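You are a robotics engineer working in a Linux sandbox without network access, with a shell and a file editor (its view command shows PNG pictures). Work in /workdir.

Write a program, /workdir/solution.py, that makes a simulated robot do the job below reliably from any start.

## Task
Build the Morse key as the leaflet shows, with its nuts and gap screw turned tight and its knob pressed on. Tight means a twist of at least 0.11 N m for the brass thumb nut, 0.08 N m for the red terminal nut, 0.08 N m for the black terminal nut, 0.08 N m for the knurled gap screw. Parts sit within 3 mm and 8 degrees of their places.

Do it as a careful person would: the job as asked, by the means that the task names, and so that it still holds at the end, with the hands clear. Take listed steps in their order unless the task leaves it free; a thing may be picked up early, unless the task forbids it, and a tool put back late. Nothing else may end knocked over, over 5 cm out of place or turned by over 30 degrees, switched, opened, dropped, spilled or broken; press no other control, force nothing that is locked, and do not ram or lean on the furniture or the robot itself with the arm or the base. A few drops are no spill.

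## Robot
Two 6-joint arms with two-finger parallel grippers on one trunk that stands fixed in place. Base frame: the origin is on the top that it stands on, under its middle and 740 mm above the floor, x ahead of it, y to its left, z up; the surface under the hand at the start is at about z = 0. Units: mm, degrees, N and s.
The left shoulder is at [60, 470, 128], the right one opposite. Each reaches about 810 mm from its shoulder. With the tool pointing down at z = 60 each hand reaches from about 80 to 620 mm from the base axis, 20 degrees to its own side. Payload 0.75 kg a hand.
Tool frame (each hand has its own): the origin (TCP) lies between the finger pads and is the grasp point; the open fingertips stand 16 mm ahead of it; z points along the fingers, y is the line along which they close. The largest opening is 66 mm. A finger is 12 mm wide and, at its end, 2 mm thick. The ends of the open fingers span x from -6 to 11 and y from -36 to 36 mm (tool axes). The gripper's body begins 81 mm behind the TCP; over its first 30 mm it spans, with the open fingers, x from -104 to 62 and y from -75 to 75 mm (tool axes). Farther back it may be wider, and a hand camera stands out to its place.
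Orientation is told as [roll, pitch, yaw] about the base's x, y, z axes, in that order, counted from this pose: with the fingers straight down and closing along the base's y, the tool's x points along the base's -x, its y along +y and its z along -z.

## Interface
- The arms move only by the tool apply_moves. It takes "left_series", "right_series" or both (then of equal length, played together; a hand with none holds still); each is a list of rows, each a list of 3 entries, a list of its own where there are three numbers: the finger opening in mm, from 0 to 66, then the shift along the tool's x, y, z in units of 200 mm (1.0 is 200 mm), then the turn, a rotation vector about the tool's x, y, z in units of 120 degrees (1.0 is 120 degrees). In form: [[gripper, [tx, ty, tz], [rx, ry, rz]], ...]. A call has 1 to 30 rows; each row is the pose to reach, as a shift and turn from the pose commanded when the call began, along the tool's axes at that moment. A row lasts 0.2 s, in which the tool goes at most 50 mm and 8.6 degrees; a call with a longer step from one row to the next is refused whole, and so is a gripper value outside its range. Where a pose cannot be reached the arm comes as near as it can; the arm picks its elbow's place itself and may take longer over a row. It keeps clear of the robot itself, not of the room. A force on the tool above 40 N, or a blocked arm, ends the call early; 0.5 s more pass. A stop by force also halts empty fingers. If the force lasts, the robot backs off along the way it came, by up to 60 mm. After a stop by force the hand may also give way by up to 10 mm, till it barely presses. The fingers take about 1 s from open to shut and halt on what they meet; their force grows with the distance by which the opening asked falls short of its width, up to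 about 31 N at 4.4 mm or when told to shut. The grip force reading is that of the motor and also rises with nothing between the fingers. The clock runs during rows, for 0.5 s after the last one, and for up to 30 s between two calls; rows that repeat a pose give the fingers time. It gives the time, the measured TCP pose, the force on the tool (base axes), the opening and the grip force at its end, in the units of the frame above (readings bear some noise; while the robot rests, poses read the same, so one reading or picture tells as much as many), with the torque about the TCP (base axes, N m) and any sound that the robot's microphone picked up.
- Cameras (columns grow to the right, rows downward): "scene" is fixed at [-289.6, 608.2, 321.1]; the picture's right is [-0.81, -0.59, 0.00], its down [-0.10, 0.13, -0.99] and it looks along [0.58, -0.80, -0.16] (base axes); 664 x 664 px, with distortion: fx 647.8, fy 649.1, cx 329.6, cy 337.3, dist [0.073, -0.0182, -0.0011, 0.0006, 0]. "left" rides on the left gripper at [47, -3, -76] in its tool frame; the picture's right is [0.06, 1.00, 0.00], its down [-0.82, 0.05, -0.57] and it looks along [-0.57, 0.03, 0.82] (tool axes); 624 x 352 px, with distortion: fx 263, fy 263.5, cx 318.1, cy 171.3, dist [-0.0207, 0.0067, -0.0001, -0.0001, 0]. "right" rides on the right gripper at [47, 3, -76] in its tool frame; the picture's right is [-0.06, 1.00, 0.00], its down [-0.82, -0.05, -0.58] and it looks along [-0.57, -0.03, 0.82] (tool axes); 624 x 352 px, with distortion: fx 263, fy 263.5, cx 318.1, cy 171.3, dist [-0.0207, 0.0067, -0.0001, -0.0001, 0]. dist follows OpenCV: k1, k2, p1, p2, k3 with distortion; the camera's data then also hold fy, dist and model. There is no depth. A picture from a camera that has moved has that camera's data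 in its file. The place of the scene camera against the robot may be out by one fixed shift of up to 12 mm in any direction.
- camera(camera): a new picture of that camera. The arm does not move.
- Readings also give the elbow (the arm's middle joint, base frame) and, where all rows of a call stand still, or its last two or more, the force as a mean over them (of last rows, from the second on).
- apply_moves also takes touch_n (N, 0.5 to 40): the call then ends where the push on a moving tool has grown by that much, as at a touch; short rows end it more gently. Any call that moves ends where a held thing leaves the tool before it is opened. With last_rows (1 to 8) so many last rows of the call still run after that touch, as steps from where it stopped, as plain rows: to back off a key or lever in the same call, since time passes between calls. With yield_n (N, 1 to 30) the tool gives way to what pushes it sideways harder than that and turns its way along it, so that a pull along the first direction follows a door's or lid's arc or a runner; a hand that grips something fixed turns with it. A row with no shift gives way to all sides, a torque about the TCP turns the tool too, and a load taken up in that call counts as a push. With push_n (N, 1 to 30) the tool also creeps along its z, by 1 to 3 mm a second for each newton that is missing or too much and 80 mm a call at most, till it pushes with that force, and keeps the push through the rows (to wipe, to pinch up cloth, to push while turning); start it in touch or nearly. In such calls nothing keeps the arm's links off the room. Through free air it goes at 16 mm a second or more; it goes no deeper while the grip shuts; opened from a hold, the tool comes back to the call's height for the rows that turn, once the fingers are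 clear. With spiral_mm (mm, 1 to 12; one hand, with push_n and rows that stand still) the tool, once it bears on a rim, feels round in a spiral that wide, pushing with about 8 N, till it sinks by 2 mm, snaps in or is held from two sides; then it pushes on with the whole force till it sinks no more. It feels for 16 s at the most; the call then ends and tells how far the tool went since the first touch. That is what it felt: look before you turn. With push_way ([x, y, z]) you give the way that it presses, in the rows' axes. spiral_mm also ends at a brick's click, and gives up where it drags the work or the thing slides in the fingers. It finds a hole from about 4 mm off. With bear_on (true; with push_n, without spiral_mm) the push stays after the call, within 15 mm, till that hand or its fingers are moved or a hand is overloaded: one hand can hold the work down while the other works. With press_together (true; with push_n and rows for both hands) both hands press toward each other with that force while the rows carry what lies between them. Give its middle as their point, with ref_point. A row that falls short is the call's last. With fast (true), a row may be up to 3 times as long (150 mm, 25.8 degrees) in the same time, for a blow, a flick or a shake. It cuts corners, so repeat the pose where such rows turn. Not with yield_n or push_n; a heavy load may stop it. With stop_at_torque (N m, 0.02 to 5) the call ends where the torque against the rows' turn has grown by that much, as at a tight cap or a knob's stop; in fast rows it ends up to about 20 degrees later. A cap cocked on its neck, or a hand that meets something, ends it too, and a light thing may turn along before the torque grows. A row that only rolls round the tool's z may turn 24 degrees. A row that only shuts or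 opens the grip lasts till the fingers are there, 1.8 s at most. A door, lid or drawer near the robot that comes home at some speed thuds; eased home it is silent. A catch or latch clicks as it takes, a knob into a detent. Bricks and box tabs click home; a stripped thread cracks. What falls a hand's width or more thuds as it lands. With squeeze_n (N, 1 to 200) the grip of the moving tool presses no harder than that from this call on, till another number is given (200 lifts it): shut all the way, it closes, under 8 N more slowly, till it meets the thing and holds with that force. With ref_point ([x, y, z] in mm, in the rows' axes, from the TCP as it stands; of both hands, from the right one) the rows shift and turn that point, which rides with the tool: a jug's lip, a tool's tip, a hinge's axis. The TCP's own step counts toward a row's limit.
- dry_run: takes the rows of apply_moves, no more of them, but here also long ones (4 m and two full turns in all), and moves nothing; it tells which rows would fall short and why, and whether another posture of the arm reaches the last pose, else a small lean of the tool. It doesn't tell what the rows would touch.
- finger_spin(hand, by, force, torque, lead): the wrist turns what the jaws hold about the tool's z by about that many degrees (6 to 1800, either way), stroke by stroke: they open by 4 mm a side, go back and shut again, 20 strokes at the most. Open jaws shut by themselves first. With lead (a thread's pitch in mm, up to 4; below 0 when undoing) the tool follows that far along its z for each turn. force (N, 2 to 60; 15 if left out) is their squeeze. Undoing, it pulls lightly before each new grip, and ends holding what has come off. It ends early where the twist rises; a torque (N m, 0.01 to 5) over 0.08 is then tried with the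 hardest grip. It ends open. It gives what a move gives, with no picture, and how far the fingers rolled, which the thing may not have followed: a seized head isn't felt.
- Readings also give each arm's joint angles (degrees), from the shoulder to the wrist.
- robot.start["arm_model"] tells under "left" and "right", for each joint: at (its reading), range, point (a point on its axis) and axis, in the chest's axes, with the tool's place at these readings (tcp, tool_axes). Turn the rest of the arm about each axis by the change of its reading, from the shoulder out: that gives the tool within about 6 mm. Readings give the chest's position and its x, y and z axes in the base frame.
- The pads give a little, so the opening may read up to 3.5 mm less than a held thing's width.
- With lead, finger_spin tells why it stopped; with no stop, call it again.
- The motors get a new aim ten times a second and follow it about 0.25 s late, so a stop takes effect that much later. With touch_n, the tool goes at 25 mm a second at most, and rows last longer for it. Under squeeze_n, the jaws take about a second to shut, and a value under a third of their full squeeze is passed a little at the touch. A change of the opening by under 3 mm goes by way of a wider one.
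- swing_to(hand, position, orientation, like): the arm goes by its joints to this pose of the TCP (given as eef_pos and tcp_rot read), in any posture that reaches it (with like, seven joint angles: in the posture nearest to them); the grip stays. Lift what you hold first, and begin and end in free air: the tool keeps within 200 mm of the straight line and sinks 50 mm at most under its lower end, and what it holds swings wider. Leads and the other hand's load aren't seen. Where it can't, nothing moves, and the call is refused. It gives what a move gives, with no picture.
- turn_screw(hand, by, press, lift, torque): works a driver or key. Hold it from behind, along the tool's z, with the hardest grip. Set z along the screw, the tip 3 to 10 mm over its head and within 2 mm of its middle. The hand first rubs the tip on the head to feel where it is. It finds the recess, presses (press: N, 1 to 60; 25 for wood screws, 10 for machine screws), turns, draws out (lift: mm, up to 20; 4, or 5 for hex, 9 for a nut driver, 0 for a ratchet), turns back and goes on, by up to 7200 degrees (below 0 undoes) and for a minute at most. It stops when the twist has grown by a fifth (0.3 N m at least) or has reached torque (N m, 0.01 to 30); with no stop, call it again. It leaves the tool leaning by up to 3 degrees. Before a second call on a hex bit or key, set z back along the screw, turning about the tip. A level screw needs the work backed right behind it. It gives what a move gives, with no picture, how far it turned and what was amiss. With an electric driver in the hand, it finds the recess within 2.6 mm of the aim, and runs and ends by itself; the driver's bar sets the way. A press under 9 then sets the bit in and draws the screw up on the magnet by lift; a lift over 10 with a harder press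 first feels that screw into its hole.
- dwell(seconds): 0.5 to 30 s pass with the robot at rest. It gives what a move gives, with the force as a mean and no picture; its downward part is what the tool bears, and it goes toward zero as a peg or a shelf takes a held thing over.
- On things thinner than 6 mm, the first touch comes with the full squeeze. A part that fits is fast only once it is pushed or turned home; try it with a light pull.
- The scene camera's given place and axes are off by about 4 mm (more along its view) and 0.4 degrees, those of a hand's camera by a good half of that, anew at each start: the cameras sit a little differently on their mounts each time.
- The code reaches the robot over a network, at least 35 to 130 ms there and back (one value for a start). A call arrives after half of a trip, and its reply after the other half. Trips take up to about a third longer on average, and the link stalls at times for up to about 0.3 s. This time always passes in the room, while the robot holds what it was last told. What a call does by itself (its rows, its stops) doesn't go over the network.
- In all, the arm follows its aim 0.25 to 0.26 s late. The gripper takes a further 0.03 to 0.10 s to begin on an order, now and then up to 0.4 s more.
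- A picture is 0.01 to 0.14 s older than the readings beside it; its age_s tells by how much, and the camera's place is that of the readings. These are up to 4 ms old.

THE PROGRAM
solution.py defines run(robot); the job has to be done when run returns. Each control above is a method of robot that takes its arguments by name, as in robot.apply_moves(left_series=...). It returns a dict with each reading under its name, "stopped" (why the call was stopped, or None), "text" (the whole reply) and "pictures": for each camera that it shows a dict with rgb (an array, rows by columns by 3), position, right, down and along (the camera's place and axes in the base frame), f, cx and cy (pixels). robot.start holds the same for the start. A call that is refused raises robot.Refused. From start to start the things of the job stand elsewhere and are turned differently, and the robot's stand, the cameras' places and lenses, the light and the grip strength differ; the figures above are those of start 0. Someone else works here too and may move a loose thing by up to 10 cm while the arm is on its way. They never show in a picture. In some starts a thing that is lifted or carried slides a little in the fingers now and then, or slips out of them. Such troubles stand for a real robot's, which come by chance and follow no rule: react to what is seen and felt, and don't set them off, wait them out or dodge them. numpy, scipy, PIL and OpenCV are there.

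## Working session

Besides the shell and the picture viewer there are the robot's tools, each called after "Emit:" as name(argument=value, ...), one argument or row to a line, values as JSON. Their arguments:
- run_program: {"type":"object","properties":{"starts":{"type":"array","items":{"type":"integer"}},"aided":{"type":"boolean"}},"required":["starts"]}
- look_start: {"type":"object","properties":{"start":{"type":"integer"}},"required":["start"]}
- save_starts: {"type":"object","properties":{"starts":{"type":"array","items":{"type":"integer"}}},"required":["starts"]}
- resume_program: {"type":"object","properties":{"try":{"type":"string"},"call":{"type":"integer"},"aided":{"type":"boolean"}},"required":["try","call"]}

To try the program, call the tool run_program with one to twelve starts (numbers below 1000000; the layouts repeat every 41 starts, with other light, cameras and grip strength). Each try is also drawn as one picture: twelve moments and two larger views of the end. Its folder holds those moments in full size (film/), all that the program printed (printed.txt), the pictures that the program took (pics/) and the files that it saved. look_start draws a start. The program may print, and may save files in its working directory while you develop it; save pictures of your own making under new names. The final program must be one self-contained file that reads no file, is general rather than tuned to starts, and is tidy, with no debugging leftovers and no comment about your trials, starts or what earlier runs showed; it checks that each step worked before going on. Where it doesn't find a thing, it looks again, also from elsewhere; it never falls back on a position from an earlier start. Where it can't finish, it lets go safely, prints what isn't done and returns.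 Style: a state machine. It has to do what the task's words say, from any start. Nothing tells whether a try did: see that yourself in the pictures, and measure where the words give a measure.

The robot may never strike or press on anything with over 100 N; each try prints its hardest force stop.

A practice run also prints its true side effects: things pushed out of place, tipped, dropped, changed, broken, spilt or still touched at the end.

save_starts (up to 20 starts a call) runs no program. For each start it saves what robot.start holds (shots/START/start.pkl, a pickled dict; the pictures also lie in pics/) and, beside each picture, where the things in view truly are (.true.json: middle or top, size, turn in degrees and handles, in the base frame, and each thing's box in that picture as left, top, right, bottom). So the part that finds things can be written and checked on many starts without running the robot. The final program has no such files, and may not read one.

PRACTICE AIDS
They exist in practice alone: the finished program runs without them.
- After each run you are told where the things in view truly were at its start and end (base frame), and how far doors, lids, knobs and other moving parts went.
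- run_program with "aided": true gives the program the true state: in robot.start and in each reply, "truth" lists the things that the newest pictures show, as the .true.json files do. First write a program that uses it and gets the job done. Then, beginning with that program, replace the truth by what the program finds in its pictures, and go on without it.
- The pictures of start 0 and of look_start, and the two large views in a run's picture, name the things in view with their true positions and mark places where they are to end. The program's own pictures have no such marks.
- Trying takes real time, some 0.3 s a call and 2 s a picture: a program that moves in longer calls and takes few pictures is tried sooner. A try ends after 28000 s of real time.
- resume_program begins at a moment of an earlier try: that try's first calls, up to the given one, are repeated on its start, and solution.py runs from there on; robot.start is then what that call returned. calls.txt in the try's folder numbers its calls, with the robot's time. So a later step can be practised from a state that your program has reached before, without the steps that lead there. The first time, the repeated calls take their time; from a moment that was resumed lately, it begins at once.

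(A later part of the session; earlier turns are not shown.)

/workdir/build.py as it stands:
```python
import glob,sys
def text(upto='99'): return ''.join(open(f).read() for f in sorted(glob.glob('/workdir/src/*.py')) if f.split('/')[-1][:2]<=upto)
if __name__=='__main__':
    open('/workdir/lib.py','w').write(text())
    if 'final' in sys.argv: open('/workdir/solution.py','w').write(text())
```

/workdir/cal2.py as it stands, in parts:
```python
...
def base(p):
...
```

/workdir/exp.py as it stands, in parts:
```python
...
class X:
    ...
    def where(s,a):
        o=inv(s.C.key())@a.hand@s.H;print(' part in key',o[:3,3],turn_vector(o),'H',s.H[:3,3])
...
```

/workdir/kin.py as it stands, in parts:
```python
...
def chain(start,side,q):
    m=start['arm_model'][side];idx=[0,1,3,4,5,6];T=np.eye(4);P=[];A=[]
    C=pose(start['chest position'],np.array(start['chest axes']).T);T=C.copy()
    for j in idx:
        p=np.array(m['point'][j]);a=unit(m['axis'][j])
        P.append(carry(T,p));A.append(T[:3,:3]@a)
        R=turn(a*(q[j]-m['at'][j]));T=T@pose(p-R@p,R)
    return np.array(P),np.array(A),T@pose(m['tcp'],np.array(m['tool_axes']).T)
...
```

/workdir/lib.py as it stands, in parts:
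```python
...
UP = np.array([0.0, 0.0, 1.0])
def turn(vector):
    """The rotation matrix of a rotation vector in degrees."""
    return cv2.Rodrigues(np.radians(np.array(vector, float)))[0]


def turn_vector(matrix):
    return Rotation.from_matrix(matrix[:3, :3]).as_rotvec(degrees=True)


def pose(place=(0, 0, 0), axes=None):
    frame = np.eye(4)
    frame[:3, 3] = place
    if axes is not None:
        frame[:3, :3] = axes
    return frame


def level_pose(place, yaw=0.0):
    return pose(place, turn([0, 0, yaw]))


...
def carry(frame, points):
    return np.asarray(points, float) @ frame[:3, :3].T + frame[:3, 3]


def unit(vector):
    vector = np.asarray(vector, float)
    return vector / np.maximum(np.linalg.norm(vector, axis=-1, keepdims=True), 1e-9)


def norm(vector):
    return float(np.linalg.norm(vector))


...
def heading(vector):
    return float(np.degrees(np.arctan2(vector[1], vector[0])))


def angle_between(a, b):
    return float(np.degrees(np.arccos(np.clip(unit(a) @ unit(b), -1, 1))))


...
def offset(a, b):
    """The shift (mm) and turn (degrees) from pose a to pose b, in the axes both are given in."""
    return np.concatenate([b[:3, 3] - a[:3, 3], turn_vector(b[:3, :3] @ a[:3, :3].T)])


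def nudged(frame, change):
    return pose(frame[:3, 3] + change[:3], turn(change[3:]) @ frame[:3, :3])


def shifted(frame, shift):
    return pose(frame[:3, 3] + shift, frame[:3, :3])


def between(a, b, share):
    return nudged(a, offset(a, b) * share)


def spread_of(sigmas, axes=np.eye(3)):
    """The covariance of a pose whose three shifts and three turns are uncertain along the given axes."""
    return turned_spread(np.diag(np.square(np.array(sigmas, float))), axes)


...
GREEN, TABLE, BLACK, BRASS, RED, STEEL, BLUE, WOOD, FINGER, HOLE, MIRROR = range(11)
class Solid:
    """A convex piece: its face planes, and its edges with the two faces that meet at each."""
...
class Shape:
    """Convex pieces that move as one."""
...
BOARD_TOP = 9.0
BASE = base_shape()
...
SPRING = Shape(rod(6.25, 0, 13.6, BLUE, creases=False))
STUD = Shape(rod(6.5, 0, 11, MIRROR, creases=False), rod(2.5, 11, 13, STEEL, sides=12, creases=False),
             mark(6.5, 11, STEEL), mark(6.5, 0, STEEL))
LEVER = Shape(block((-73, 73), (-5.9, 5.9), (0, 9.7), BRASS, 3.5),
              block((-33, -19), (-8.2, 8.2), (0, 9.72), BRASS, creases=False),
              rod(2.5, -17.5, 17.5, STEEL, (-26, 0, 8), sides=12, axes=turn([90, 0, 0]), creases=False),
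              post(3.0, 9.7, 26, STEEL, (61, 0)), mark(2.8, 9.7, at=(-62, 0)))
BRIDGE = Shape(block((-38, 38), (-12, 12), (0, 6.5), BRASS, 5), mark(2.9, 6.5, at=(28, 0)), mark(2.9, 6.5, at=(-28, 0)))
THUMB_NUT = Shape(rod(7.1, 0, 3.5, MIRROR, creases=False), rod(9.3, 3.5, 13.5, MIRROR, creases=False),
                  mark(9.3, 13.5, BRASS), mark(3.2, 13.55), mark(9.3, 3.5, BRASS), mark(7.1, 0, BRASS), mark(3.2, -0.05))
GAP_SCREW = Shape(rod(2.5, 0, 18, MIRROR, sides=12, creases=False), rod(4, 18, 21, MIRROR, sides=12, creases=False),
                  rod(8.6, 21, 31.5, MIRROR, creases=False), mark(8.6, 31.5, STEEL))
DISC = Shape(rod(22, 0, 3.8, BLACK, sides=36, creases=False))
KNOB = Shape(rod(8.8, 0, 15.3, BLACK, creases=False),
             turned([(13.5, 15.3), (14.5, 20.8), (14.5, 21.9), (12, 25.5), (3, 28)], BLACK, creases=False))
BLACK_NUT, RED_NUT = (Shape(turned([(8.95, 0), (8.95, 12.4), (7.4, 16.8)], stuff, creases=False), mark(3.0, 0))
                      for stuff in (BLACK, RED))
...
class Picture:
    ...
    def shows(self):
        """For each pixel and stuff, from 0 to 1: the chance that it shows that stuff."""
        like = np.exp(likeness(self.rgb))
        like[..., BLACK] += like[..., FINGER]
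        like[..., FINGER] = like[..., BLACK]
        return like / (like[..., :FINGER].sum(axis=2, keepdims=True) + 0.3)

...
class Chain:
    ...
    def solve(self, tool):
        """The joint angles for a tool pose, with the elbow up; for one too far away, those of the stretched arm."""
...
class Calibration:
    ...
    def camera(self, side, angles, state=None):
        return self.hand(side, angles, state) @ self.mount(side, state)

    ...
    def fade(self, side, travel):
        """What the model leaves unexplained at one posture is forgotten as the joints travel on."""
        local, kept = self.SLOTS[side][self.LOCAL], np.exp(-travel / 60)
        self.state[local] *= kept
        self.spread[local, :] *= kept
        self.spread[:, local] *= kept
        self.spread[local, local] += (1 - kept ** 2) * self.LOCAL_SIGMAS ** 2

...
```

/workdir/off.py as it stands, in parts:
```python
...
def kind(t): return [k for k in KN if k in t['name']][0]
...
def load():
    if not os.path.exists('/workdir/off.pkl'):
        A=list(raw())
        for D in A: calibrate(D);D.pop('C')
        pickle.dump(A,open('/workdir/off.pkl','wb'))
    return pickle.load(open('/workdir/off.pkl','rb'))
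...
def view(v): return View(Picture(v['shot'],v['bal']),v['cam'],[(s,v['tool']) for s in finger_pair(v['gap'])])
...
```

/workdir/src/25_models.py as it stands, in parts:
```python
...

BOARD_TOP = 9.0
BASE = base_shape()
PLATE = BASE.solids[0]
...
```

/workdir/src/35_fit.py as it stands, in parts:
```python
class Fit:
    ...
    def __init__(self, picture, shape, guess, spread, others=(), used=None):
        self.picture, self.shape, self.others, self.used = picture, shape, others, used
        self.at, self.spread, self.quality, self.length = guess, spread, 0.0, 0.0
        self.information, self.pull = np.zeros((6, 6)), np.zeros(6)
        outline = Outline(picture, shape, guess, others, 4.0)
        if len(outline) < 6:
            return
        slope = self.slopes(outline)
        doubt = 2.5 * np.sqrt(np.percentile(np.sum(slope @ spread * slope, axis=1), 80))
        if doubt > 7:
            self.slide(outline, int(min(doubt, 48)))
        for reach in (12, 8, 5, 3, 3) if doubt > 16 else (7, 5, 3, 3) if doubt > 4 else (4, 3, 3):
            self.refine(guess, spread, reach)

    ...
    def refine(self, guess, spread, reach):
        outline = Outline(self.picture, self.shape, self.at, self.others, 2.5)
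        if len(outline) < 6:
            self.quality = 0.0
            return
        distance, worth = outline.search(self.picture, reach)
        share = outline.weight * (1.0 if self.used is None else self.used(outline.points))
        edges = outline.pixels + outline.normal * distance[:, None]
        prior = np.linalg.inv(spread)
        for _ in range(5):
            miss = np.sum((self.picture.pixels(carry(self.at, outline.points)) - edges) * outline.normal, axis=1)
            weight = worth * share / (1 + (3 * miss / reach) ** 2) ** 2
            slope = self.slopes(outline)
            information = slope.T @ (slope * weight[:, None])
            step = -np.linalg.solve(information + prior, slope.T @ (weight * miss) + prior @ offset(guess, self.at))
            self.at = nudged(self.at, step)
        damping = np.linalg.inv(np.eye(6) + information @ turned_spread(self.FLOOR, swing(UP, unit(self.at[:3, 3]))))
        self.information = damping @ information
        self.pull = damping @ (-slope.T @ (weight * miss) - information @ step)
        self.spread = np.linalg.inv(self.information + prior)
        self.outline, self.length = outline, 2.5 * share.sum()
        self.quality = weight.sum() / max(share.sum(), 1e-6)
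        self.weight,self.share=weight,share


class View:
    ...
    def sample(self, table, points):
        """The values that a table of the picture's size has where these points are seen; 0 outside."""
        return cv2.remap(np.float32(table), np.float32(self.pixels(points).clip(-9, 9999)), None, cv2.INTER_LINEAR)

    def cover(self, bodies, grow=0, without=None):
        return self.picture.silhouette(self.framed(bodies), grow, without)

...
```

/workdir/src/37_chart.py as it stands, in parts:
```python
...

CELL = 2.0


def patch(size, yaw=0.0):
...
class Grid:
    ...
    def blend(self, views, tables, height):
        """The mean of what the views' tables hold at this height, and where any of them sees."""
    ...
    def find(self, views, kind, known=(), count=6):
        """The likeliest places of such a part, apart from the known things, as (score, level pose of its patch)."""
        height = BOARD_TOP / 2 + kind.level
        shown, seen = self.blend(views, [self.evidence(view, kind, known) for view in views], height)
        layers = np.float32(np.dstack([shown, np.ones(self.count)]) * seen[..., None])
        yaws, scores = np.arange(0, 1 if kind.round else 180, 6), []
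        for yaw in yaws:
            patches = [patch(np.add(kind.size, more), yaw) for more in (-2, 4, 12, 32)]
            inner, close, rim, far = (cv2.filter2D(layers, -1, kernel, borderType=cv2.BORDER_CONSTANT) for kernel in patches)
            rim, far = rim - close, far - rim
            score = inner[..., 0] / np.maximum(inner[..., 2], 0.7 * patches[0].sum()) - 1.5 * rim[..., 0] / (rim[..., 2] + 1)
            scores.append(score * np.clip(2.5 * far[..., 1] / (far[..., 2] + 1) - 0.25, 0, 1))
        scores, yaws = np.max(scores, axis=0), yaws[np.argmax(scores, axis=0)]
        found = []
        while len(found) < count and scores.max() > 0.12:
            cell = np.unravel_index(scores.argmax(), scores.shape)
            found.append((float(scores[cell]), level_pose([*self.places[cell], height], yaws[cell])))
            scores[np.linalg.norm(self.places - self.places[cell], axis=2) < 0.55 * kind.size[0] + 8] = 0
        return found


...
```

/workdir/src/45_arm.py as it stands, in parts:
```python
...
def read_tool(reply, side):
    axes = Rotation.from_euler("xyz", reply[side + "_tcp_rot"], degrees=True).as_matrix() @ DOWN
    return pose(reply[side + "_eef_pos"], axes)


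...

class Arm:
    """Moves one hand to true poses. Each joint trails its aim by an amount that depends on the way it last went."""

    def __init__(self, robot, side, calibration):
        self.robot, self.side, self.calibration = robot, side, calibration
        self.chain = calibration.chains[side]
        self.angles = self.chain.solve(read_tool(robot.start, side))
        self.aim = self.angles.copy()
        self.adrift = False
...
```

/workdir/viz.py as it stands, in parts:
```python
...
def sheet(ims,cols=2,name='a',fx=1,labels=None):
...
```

```bash
cd /workdir && cat > src/27_kinds.py <<'E'


@dataclass(frozen=True, eq=False)
class Kind:
    """What is known of a sort of part. Its frame has z up from its underside, and x along it if it is long."""

    name: str
    shape: Shape
    stuff: int
    size: tuple             # length and width of the patch that it shows from above
    level: float            # height of that patch over its underside
    middle: float = 0.0     # height of the middle of its widest piece
    tips: float = 0.0       # height of the fingertips when it is held upright
    width: float = 0.0      # the opening that holds it
    tilts: tuple = (0,)     # the tilts at which it can rest
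    steady: float = 0.0     # a tilt from which it falls back upright
    stand: float = 0.0      # height of the supports on which it is laid out
    period: int = 15        # the turn after which it looks the same

    @property
    def round(self):
        return self.size[0] == self.size[1]

    @cached_property
    def lying(self):
        """Its shape when it lies: polished sides mirror the floor only while they stand upright."""
        return Shape(*(Solid(solid.points, self.stuff if solid.stuff == MIRROR else solid.stuff, False)
                       for solid in self.shape.solids if solid.stuff == HOLE or np.ptp(solid.points[:, 2]) > 1))

    def shape_at(self, at):
        return self.lying if abs(at[2, 2]) < 0.6 else self.shape


spring = Kind("coil spring", SPRING, BLUE, (12, 12), 9, 6.8, 4.5, 12.1, (0, 90), 16)
stud = Kind("contact stud", STUD, STEEL, (13, 13), 11, 6.0, 5.8, 12.2, (0, 90, 180), 20)
lever = Kind("lever", LEVER, BRASS, (146, 13), 7, 5.0, 0.5, 11.6, stand=10, period=360)
bridge = Kind("bridge", BRIDGE, BRASS, (76, 24), 4, 3.3, 0.5, 23.3, stand=9, period=180)
thumb_nut = Kind("brass thumb nut", THUMB_NUT, BRASS, (19, 19), 12, 8.5, 4.5, 17.8, (0, 90, 180), 18)
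gap_screw = Kind("gap screw", GAP_SCREW, STEEL, (17, 17), 30, 26.3, 22.5, 16.5, (0, 100, 180))
disc = Kind("finger disc", DISC, BLACK, (44, 44), 2, 1.9, -1.5, 43.2, stand=10)
knob = Kind("knob", KNOB, BLACK, (28, 28), 19, 20.0, 14.0, 27.5, (0, 74, 175), 10)
black_nut = Kind("black terminal nut", BLACK_NUT, BLACK, (18, 18), 11, 7.5, 4.5, 16.8, (0, 90, 180), 20)
red_nut = Kind("red terminal nut", RED_NUT, RED, (18, 18), 11, 7.5, 4.5, 16.8, (0, 90, 180), 20)
plate = Kind("base", BASE, BLACK, (200, 92), 22, period=360)


@dataclass(frozen=True, eq=False)
class Step:
    """One part of the leaflet. Places and heights are in the frame of the key's base."""

    kind: Kind
    seat: tuple             # where its underside ends
    entry: float            # the height at which it meets its pin, ring or slot
    slides_to: float        # the height to which it slides before it is turned or pressed
    yaw: float = 0.0
    spin_tips: float = 0.0  # for a threaded part, the height of the fingertips while they turn it
    on_lever: bool = False


STEPS = (Step(spring, (24, 0, 22), 30.7, 22),
         Step(stud, (56, 0, 22.5), 26.9, 22.5),
         Step(lever, (10, 0, 36), 47.4, 36),
         Step(bridge, (-16, 0, 47.4), 67, 47.4, yaw=90),
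         Step(thumb_nut, (-16, -28, 54), 67, 59, spin_tips=59.5),
         Step(thumb_nut, (-16, 28, 54), 67, 59, spin_tips=59.5),
         Step(gap_screw, (-52, 0, 28.5), 45.7, 34.4, spin_tips=53, on_lever=True),
         Step(disc, (71, 0, 45.7), 62, 45.7, on_lever=True),
         Step(knob, (71, 0, 49.5), 62, 51, on_lever=True),
         Step(black_nut, (-84, 32, 27.5), 39.8, 32.3, spin_tips=32),
         Step(red_nut, (-84, -32, 27.5), 39.8, 32.3, spin_tips=32))
E
python3 - <<'E'
p='/workdir/src/35_fit.py';s=open(p).read()
s=s.replace('''        self.at, self.spread, self.quality, self.length = guess, spread, 0.0, 0.0
''','''        self.at, self.spread, self.quality, self.length, self.score = guess, spread, 0.0, 0.0, -99.0
''')
s=s.replace('''        self.weight,self.share=weight,share
''','''        self.score = np.where(outline.faint, 2 * (weight - 0.06 * share), weight - 0.3 * share).sum()
''')
open(p,'w').write(s)
p='/workdir/src/37_chart.py';s=open(p).read()
s=s.replace("height = BOARD_TOP / 2 + kind.level","height = BOARD_TOP / 2 + kind.stand + kind.level")
s+='''

def opened(mask, radius):
    """The mask without its specks and threads."""
    size = 2 * int(radius / CELL) + 1
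    return cv2.morphologyEx(np.uint8(mask), cv2.MORPH_OPEN, cv2.getStructuringElement(cv2.MORPH_ELLIPSE, (size, size)))


def widened(table, radius):
    size = 2 * int(radius / CELL) + 1
    return cv2.dilate(np.float32(table), cv2.getStructuringElement(cv2.MORPH_ELLIPSE, (size, size)))


def depth_in(mask):
    return CELL * cv2.distanceTransform(np.uint8(mask), cv2.DIST_L2, 5)


class Chart(Grid):
    """The table as the survey shows it: the board, mounds for the big things around it, and the small clutter."""

    def __init__(self, views):
        super().__init__(*TABLE_AREA)
        shown, seen = self.blend(views, [view.picture.shows[..., [GREEN, TABLE]] for view in views], BOARD_TOP)
        _, labels, sizes, _ = cv2.connectedComponentsWithStats(opened(shown[..., 0] > 0.5, 8))
        board = np.zeros(self.count, np.uint8)
        if len(sizes) > 1:
            green = np.argwhere(labels == 1 + sizes[1:, cv2.CC_STAT_AREA].argmax())[:, ::-1]
            cv2.fillConvexPoly(board, np.int32(16 * cv2.boxPoints(cv2.minAreaRect(np.float32(green)))), 1, shift=4)
        self.inside = depth_in(board) - depth_in(1 - board) + 1.0
        self.floor = np.float32(BOARD_TOP * (self.inside > 0))
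        self.clutter = np.zeros(self.count, np.float32)
        self.note_clutter(shown, seen)
        big = opened(cv2.GaussianBlur(np.float32(self.clutter * (self.inside < -8)), (0, 0), 2) > 0.45, 24)
        self.ground = np.maximum(self.floor, np.minimum(1.8 * depth_in(big), 160))
        self.reliefs = []

    def note_clutter(self, shown, seen):
        bare = np.where(self.inside > 0, shown[..., 0], shown[..., 1])
        clutter = opened((bare < 0.4) & (np.abs(self.inside) > 6), 2)
        self.clutter[seen] = cv2.GaussianBlur(np.float32(clutter), (0, 0), 1.3)[seen]

    def refresh(self, view, part):
        """Take in what a near view shows around a part."""
        bare = np.maximum(view.picture.shows[..., [GREEN, TABLE]], view.cover([part.body], 4)[..., None])
        shown, seen = self.blend([view], [bare], self.floor[self.cells(part.at[:3, 3])] + 8)
        self.note_clutter(shown, seen & (np.linalg.norm(self.places - part.at[:2, 3], axis=2) < 90))

    def raise_bodies(self, bodies):
        """Work out how high things stand, with these (shape, pose) pairs among them."""
        relief = self.ground.copy()
        for points in sorted((carry(at, solid.points) for shape, at in bodies for solid in shape.solids), key=lambda p: p[:, 2].max()):
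            corners = cv2.convexHull(np.int32(16 * (points[:, :2] - self.low)[:, ::-1] / CELL))
            cv2.fillConvexPoly(relief, corners, float(points[:, 2].max()), shift=4)
        self.reliefs = np.array([widened(np.maximum(relief, self.ground), radius) for radius in (0, 4, 10)])

    def depths(self, points):
        """How deep these points dip into things, and into things made wider by 4 and by 10 mm."""
        rows, columns = self.cells(points)
        return (self.reliefs[:, rows, columns] - points[:, 2]).max(axis=1).clip(0)

    def crowding(self, points):
        """From 0 to 2: how much these points stand among clutter."""
        cells = self.cells(points)
        low = np.clip((self.floor[cells] + 38 - points[:, 2]) / 10, 0, 1)
        return (self.clutter[cells] * low).max() + (self.clutter[cells] * low).sum() / (low.sum() + 1)
'''
s=s.replace("CELL = 2.0\n","CELL = 2.0\nTABLE_AREA = (10, -540), (690, 540)\n")
open(p,'w').write(s)
E
cat > src/38_rest.py <<'E'


# ------------------------------------------------------------------ loose parts

@dataclass
class Part:
    """A loose part with its pose and the covariance of that."""

    kind: Kind
    at: np.ndarray
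    doubt: np.ndarray
    score: float = 0.0

    @property
    def body(self):
        return self.kind.shape_at(self.at), self.at

    @property
    def tilt(self):
        return angle_between(self.at[:3, 2], UP)

    @property
    def bottom(self):
        return carry(self.at, self.kind.shape.points)[:, 2].min()

    def seen(self, view, known):
        """The part as this view corrects it."""
        fit = view.fit(*self.body, self.doubt + spread_of([0.5, 0.5, 0.4, 0.1, 0.1, 0.1]), known)
        return Part(self.kind, fit.place, fit.doubt, fit.score)

    def grounded(self, floor):
        """The part, given that it rests on this floor."""
        gain = self.doubt[2] / (self.doubt[2, 2] + 1)
        return Part(self.kind, nudged(self.at, gain * (floor - self.bottom)), self.doubt - np.outer(gain, self.doubt[2]), self.score)

    def overturned(self):
        """The part standing on its other end."""
        at = pose(self.at[:3, 3], turn([0, 0 if self.tilt > 90 else 180, 0]))
        return Part(self.kind, shifted(at, UP * (self.bottom - carry(at, self.kind.shape.points)[:, 2].min())), self.doubt)


def resting(kind, tilt, yaw, floor, view, spot):
    """The pose of a part at rest on that floor, with its top leaning toward that yaw, that the view shows on that spot."""
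    at = pose(axes=turn([0, 0, yaw]) @ turn([0, tilt, 0]))
    at[2, 3] = floor - carry(at, kind.shape.points)[:, 2].min()
    middle = carry(at, [0, 0, kind.level if tilt < 45 else kind.middle if tilt < 135 else kind.level / 3])
    ray = spot - view.camera[:3, 3]
    return shifted(at, view.camera[:3, 3] + ray * (middle[2] - view.camera[2, 3]) / ray[2] - middle)


def identify(view, kind, sighting, chart, known):
    """The way of resting that best explains a sighting as a part of this kind."""
    spot, inside = sighting[:3, 3], chart.inside[chart.cells(sighting[:3, 3])]
    unsure = abs(inside) < 7
    floor = (BOARD_TOP / 2 if unsure else BOARD_TOP * (inside > 0)) + 0.8 * kind.stand
    parts = []
    for tilt in kind.tilts:
        lying = 0 < tilt < 135
        yaws = range(0, 360, 30) if lying else [0] if kind.round else heading(sighting[:3, 0]) + np.arange(0, 360, kind.period / 2)
        shift, turning = (2, 12 if lying else 0.1) if kind.round else (4, 4)
        doubt = spread_of([shift, shift, 4 if unsure or kind.stand else 1, 1, 1, turning])
        for yaw in yaws if kind.round else yaws[:360 // kind.period] + [0, 0][:1]:
            part = Part(kind, resting(kind, tilt, yaw, floor, view, spot), doubt).seen(view, known)
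            part.score -= 0 if tilt == 0 else 2 if lying else 6
            parts.append(part)
    return max(parts, key=lambda part: part.score)


def roughness(view, part):
    """How much the middle of a standing part's upper face differs from a smooth shading."""
    places = np.mgrid[-4:4:21j, -4:4:21j].reshape(2, -1).T
    places = places[np.linalg.norm(places, axis=1) < 4]
    face = np.column_stack([places, np.full(len(places), part.kind.level if part.tilt < 90 else 0)])
    shade = np.log(view.sample(view.picture.rgb.sum(axis=2), carry(part.at, face)[None])[0] + 30)
    smooth = np.column_stack([np.ones(len(places)), places, places ** 2, places.prod(axis=1)])
    return np.percentile(np.abs(shade - smooth @ np.linalg.lstsq(smooth, shade, rcond=None)[0]), 96)


def right_way_round(view, part, known):
    """A near view tells on which end a part stands."""
    if 45 < part.tilt < 135 or max(part.kind.tilts) < 135:
        return part
    other = part.overturned().seen(view, known)
    upright, overturned = (part, other) if part.tilt < 90 else (other, part)
    if part.kind is stud:
        return upright if roughness(view, part) > 0.04 else overturned
    return upright if upright.score + (8 if part.kind is thumb_nut else 2) > overturned.score else overturned
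E
python3 - <<'E'
p='/workdir/src/38_rest.py';s=open(p).read()
s=s.replace("heading(sighting[:3, 0]) + np.arange(0, 360, kind.period / 2)","heading(sighting[:3, 0]) + np.arange(0, kind.period, 180)")
s=s.replace("for yaw in yaws if kind.round else yaws[:360 // kind.period] + [0, 0][:1]:","for yaw in yaws:")
open(p,'w').write(s)
E
export OMP_NUM_THREADS=1 OPENBLAS_NUM_THREADS=1; python3 build.py; cat > t5.py <<'E'
from off import *
import time
A=load();KEY=level_pose((349,-60,9),-90);ims=[];L=[]
for D in A[:12:2]:
    V=[view(v) for v in D['views'] if v['tag']=='survey'];t=time.time();C=Chart(V);C.raise_bodies([(BASE,KEY)])
    b=C.places[C.inside>0];print(D['n'],b.min(0),b.max(0),round(time.time()-t,1))
    im=np.dstack([C.clutter*255,C.reliefs[0]*1.5+60*(C.inside>0),np.zeros(C.count)+80*(C.ground>9)]).clip(0,255).astype(np.uint8)[::-1,::-1]
    ims.append(im);L.append(D['n'])
rgb,seen=C.blend(V,[v.picture.rgb for v in V],9);ims[0]=np.uint8(rgb.clip(0,255))[::-1,::-1]
viz.sheet(ims,3,labels=L,fx=.9)
E
python3 t5.py
```

```text
0 [ 216. -350.] [530. 222.] 1.0
3 [ 218. -350.] [530. 222.] 1.2
13 [ 218. -350.] [530. 222.] 1.2
18 [ 218. -352.] [530. 222.] 1.2
36 [ 218. -352.] [530. 222.] 1.2
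38 [ 218. -350.] [530. 224.] 1.2
```

View /workdir/pics/a.png

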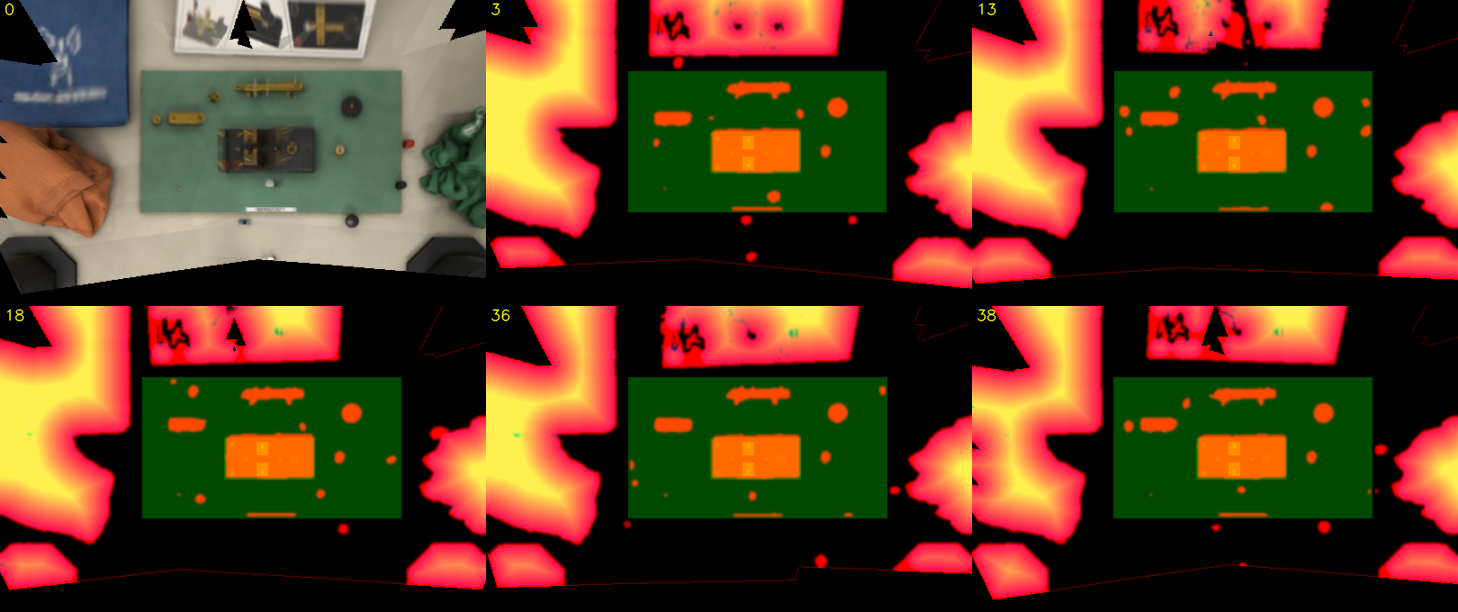

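```bash
cd /workdir && python3 - <<'E'
p='/workdir/src/37_chart.py';s=open(p).read()
s=s.replace('''def opened(mask, radius):
    """The mask without its specks and threads."""
    size = 2 * int(radius / CELL) + 1
    return cv2.morphologyEx(np.uint8(mask), cv2.MORPH_OPEN, cv2.getStructuringElement(cv2.MORPH_ELLIPSE, (size, size)))


def widened(table, radius):
    size = 2 * int(radius / CELL) + 1
    return cv2.dilate(np.float32(table), cv2.getStructuringElement(cv2.MORPH_ELLIPSE, (size, size)))
''','''def morphed(table, operation, radius):
    size = 2 * int(radius / CELL) + 1
    return cv2.morphologyEx(np.float32(table), operation, cv2.getStructuringElement(cv2.MORPH_ELLIPSE, (size, size)))
''')
s=s.replace("cv2.connectedComponentsWithStats(opened(shown[..., 0] > 0.5, 8))","cv2.connectedComponentsWithStats(np.uint8(morphed(shown[..., 0] > 0.5, cv2.MORPH_OPEN, 8)))")
s=s.replace("depth_in(1 - board) + 1.0","depth_in(1 - board) + BOARD_RIM")
s=s.replace('''        big = opened(cv2.GaussianBlur(np.float32(self.clutter * (self.inside < -8)), (0, 0), 2) > 0.45, 24)
        self.ground = np.maximum(self.floor, np.minimum(1.8 * depth_in(big), 160))
''','''        big = morphed((self.clutter > 0.5) & (self.inside < -8), cv2.MORPH_OPEN, 20)
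        self.ground = np.maximum(self.floor, np.minimum(1.8 * depth_in(morphed(big, cv2.MORPH_CLOSE, 44)), 160))
''')
s=s.replace('''        clutter = opened((bare < 0.4) & (np.abs(self.inside) > 6), 2)
        self.clutter[seen] = cv2.GaussianBlur(np.float32(clutter), (0, 0), 1.3)[seen]
''','''        clutter = morphed(seen & (bare < 0.4) & (np.abs(self.inside) > 6), cv2.MORPH_OPEN, 2)
        self.clutter[seen] = cv2.GaussianBlur(clutter, (0, 0), 1.3)[seen]
''')
s=s.replace("widened(np.maximum(relief, self.ground), radius)","morphed(np.maximum(relief, self.ground), cv2.MORPH_DILATE, radius)")
open(p,'w').write(s)
p='/workdir/src/25_models.py';s=open(p).read()
s=s.replace("BOARD_TOP = 9.0\n","BOARD_TOP, BOARD_RIM = 9.0, 4.0\nTRUNK = Shape(rod(52, 0, 55, BLACK), rod(38, 0, 100, BLACK), rod(28, 0, 500, BLACK))\n")
open(p,'w').write(s)

p='/workdir/src/45_arm.py';s=open(p).read()
s=s[:s.index('class Arm:')]+'''class Halted(Exception):
    """A move ended before its last row."""


class Arm:
    """Moves one hand to true poses. Each joint trails its aim by an amount that depends on the way it last went."""

    def __init__(self, robot, side, calibration):
        self.robot, self.side, self.calibration = robot, side, calibration
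        self.chain = calibration.chains[side]
        self.angles = self.chain.solve(read_tool(robot.start, side))
        self.aim = self.angles.copy()
        self.adrift = False
        self.opening = 66.0
        self.balance = np.ones(3)
        self.heard = []
        self.note(robot.start)

    @property
    def hand(self):
        return self.calibration.hand(self.side, self.angles)

    @property
    def lead(self):
        """How far the aim lies below the tool."""
        return self.chain.tool(self.angles)[2, 3] - self.chain.tool(self.aim)[2, 3]

    def note(self, reply):
        angles = self.chain.solve(read_tool(reply, self.side))
        self.calibration.fade(self.side, np.abs(angles - self.angles).sum())
        self.angles, self.reply, self.gap = angles, reply, reply[self.side + "_finger_gap"]
        self.heard += [line for line in reply.get("text", "").splitlines() if "heard" in line]
        return reply

    def snap(self):
        return self.robot.camera(camera=self.side)["pictures"][self.side]

    def play(self, aims, rests=0, **options):
        """Send joint aims as rows."""
        aims = list(aims) + [aims[-1]] * rests
        for first in range(0, len(aims), 28):
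            start = self.chain.tool(self.aim)
            tools = [self.chain.tool(aim) for aim in aims[first:first + 28]]
            rows = [[self.opening, (step[:3, 3] / 200).tolist(), (turn_vector(step) / 120).tolist()]
                    for step in inv(start) @ np.array(tools)]
            reply = self.note(self.robot.apply_moves(**{self.side + "_series": rows}, **options))
            if reply["stopped"] or "out of reach" in reply["text"]:
                line = [between(a, b, share) for a, b in zip([start] + tools, tools) for share in np.linspace(0, 1, 21)]
                got = read_tool(reply, self.side)
                on_line = "row's line" in reply["text"]
                self.aim = self.chain.solve(min(line, key=lambda tool: norm(offset(tool, got))) if on_line else got)
                self.adrift = True
                raise Halted(reply["stopped"] or "out of reach")
            self.aim = aims[first:first + 28][-1].copy()

    def path(self, hands):
        """Joint aims along straight lines through true poses."""
        aims = [self.aim]
        for hand in hands:
            aims += self.chain.line(aims[-1], self.calibration.angles(self.side, hand), 45.0)
        return aims

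    def move(self, *hands):
        self.play(self.path(hands)[1:], rests=1)

    def lower_to(self, *hands):
        """Arrive with shoulder and elbow both sinking, so that they follow a further descent at once."""
        aims, goal = self.path(hands[:-1]), self.calibration.angles(self.side, hands[-1])
        aims += self.chain.line(aims[-1], goal + [0, -2.5, -2.5, 0, 5, 0], 45.0)
        self.play(aims[1:] + self.chain.line(aims[-1], goal, 12.0), rests=1)

    def over(self, hand, height):
        """The pose raised to that height, and drawn toward the shoulder as far as the arm's length asks for."""
        hand = shifted(hand, UP * max(0.0, height - hand[2, 3]))
        inward = unit((self.chain.shoulder - hand[:3, 3]) * [1, 1, 0])
        for _ in range(60):
            if self.calibration.angles(self.side, hand)[2] > 30:
                break
            hand = shifted(hand, 4 * inward)
        return hand

    def rise(self, by):
        """Lift the aim straight up, as far as the arm's length allows."""
        aim = self.calibration.hand(self.side, self.aim)
        self.play(self.chain.line(self.aim, self.calibration.angles(self.side, self.upward(aim, by)), 12.0), rests=1)
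        if self.adrift:
            self.resync()

    def upward(self, hand, by):
        straight = shifted(hand, UP * by)
        return straight if self.calibration.angles(self.side, straight)[2] > 20 else self.over(hand, straight[2, 3])

    def miss(self, hand, point):
        """The way from a point of the hand to where it would be if the hand had this pose."""
        return carry(hand, point) - carry(self.hand, point)

    def slopes(self, point):
        """How a point of the hand moves and the hand turns for one degree of each joint."""
        slopes = self.chain.slopes(self.angles)
        slopes[:3] += np.cross(np.radians(slopes[3:].T), self.hand[:3, :3] @ point).T
        return slopes

    def by_wrist(self, point, change):
        """The turn of the three light wrist joints that shifts a point sideways and yaws the hand as in this change."""
        return np.concatenate([np.zeros(3), np.linalg.solve(self.slopes(point)[np.ix_([0, 1, 5], [3, 4, 5])], change[[0, 1, 5]])])

    def trim(self, hand, point, sink, sideways):
        """Sink by so much and bring a point of the hand toward the place over its goal. The wrist does the fine work."""
        slopes = self.slopes(point)
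        miss = sideways * np.concatenate([self.miss(hand, point)[:2], [0], offset(self.hand, hand)[3:]])
        change = self.by_wrist(point, miss)
        if norm((slopes @ change - miss)[2:5]) > 1.5:
            change = np.linalg.solve(slopes, miss)
        change += np.linalg.solve(slopes, [0, 0, -sink, 0, 0, 0])
        self.play(self.chain.line(self.aim, self.aim + change, 5.0))

    def settle(self, hand, point, within, tries=8):
        """Come down on a pose from above, till the point is within that distance of its goal, seen from above."""
        lead = self.lead
        for _ in range(tries):
            miss = self.miss(hand, point)
            sink = max(0.0, -0.75 * miss[2] - 0.2) if self.lead < lead + 5 else 0.0
            if norm(miss[:2]) < within and sink < 0.6:
                return
            self.trim(hand, point, sink, 0.9)

    def bear_down(self, hand, point, lead):
        """Sink until the point is a little below its goal, or the aim has that lead because something is in the way."""
        for _ in range(12):
            left = 2.0 - self.miss(hand, point)[2]
            if left < 0.5 or self.lead > lead - 1:
                return
            self.trim(hand, point, min(6.0, left + 1, lead + 1 - self.lead), 0.5)

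    def stir(self, point, radius):
        """Take a point of the hand once round a level circle."""
        ways = [np.array([np.cos(angle), np.sin(angle), 0, 0, 0, 0]) for angle in np.radians(range(0, 361, 45))]
        self.play([self.aim + self.by_wrist(point, radius * way) for way in ways] + [self.aim])

    def roll(self, to, stride=23.0, **options):
        """Turn the wrist to this angle; tells whether a stop on torque ended that."""
        count = int(abs(to - self.aim[5]) / stride) + 1
        try:
            self.play([np.append(self.aim[:5], angle) for angle in np.linspace(self.aim[5], to, count + 1)[1:]], **options)
        except Halted as halt:
            if "torque" not in str(halt):
                raise
            return True
        return False

    def resync(self):
        """After a stop the commanded pose is known only roughly: set it anew, in free air."""
        tool = self.chain.tool(self.aim)
        turns = Rotation.from_matrix(tool[:3, :3] @ DOWN).as_euler("xyz", degrees=True)
        self.note(self.robot.swing_to(hand=self.side, position=tool[:3, 3].tolist(), orientation=turns.tolist(),
                                      like=self.reply[self.side + "_joint angles"]))
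        self.adrift = False

    def open(self, opening):
        self.opening = float(min(opening, 66))
        self.play([self.aim])

    def shut(self, squeeze):
        self.opening = 0.0
        self.play([self.aim], rests=2, squeeze_n=squeeze)
'''
open(p,'w').write(s)
E
grep -h -i 'torque against\|stopped in row' runs/02[2-4]*/printed.txt runs/019*/printed.txt | cut -c1-120 | sort | uniq -c | head -5; python3 - <<'E'
import pickle
L=pickle.load(open('/workdir/runs/024_start15/log.pkl','rb'))
for n,k,r in L:
    if r.get('stopped'): print(r['stopped']);print(r['text'][-300:]);break
print(L[0][2].keys())
E
```

```text
      1 stopped in row 11 (right hand): the held thing left the tool; the commanded pose is now the measured one 88.7 lag 8.1 Tz
      1 stopped in row 12 : the torq -54.9 Tz -0.08 F [4.7, 9.8, 4.4] 15.1 [-78.78 -30.41  25.15]  TRUE [316.  24.  46.] -134.0 
      1 stopped in row 4 (right hand): the held thing left the tool; the commanded pose is now the measured one 74.6 lag 5.38 Tz
      1 stopped in row 4 : the torqu -93.9 Tz -0.14 F [0.4, 2.9, 0.8] 16.3 [-52.29  -0.24  47.87]  TRUE [349.  -8.  55.] 66.0 1
      1 stopped in row 6 : the torqu -65.1 Tz -0.06 F [-1.7, -3.4, 1.1] 15.2 [-79.49 -29.79  25.35]  TRUE [316.  24.  46.] -127.
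stopped in row 6 (right hand): the torque grew by the amount asked; the commanded pose is now the measured one
ow: [175.0, -235.9, 294.6]
right joints allow a turn about the tool's z of: [240.0, -100.0]
chest position: [0.2, 0.0, 128.1]
chest axes: [[1.0, 0.0, 0.0], [0.0, 1.0, 0.0], [0.0, 0.0, 1.0]]
stopped in row 6 (right hand): the torque grew by the amount asked; the commanded pose is now the measured one
dict_keys(['stopped', 'text', 'time', 'left_eef_pos', 'left_tcp_rot', 'left_ft_force', 'left_wrist_torque', 'left_finger_gap', 'left_grasp_force', 'left_joint angles', 'left_elbow', 'right_eef_pos', 'right_tcp_rot', 'right_ft_force', 'right_wrist_torque', 'right_finger_gap', 'right_grasp_force', 'right_joint angles', 'right_elbow', "right joints allow a turn about the tool's z of", 'chest position', 'chest axes', 'truth', 'pictures', 'arm_model'])
```

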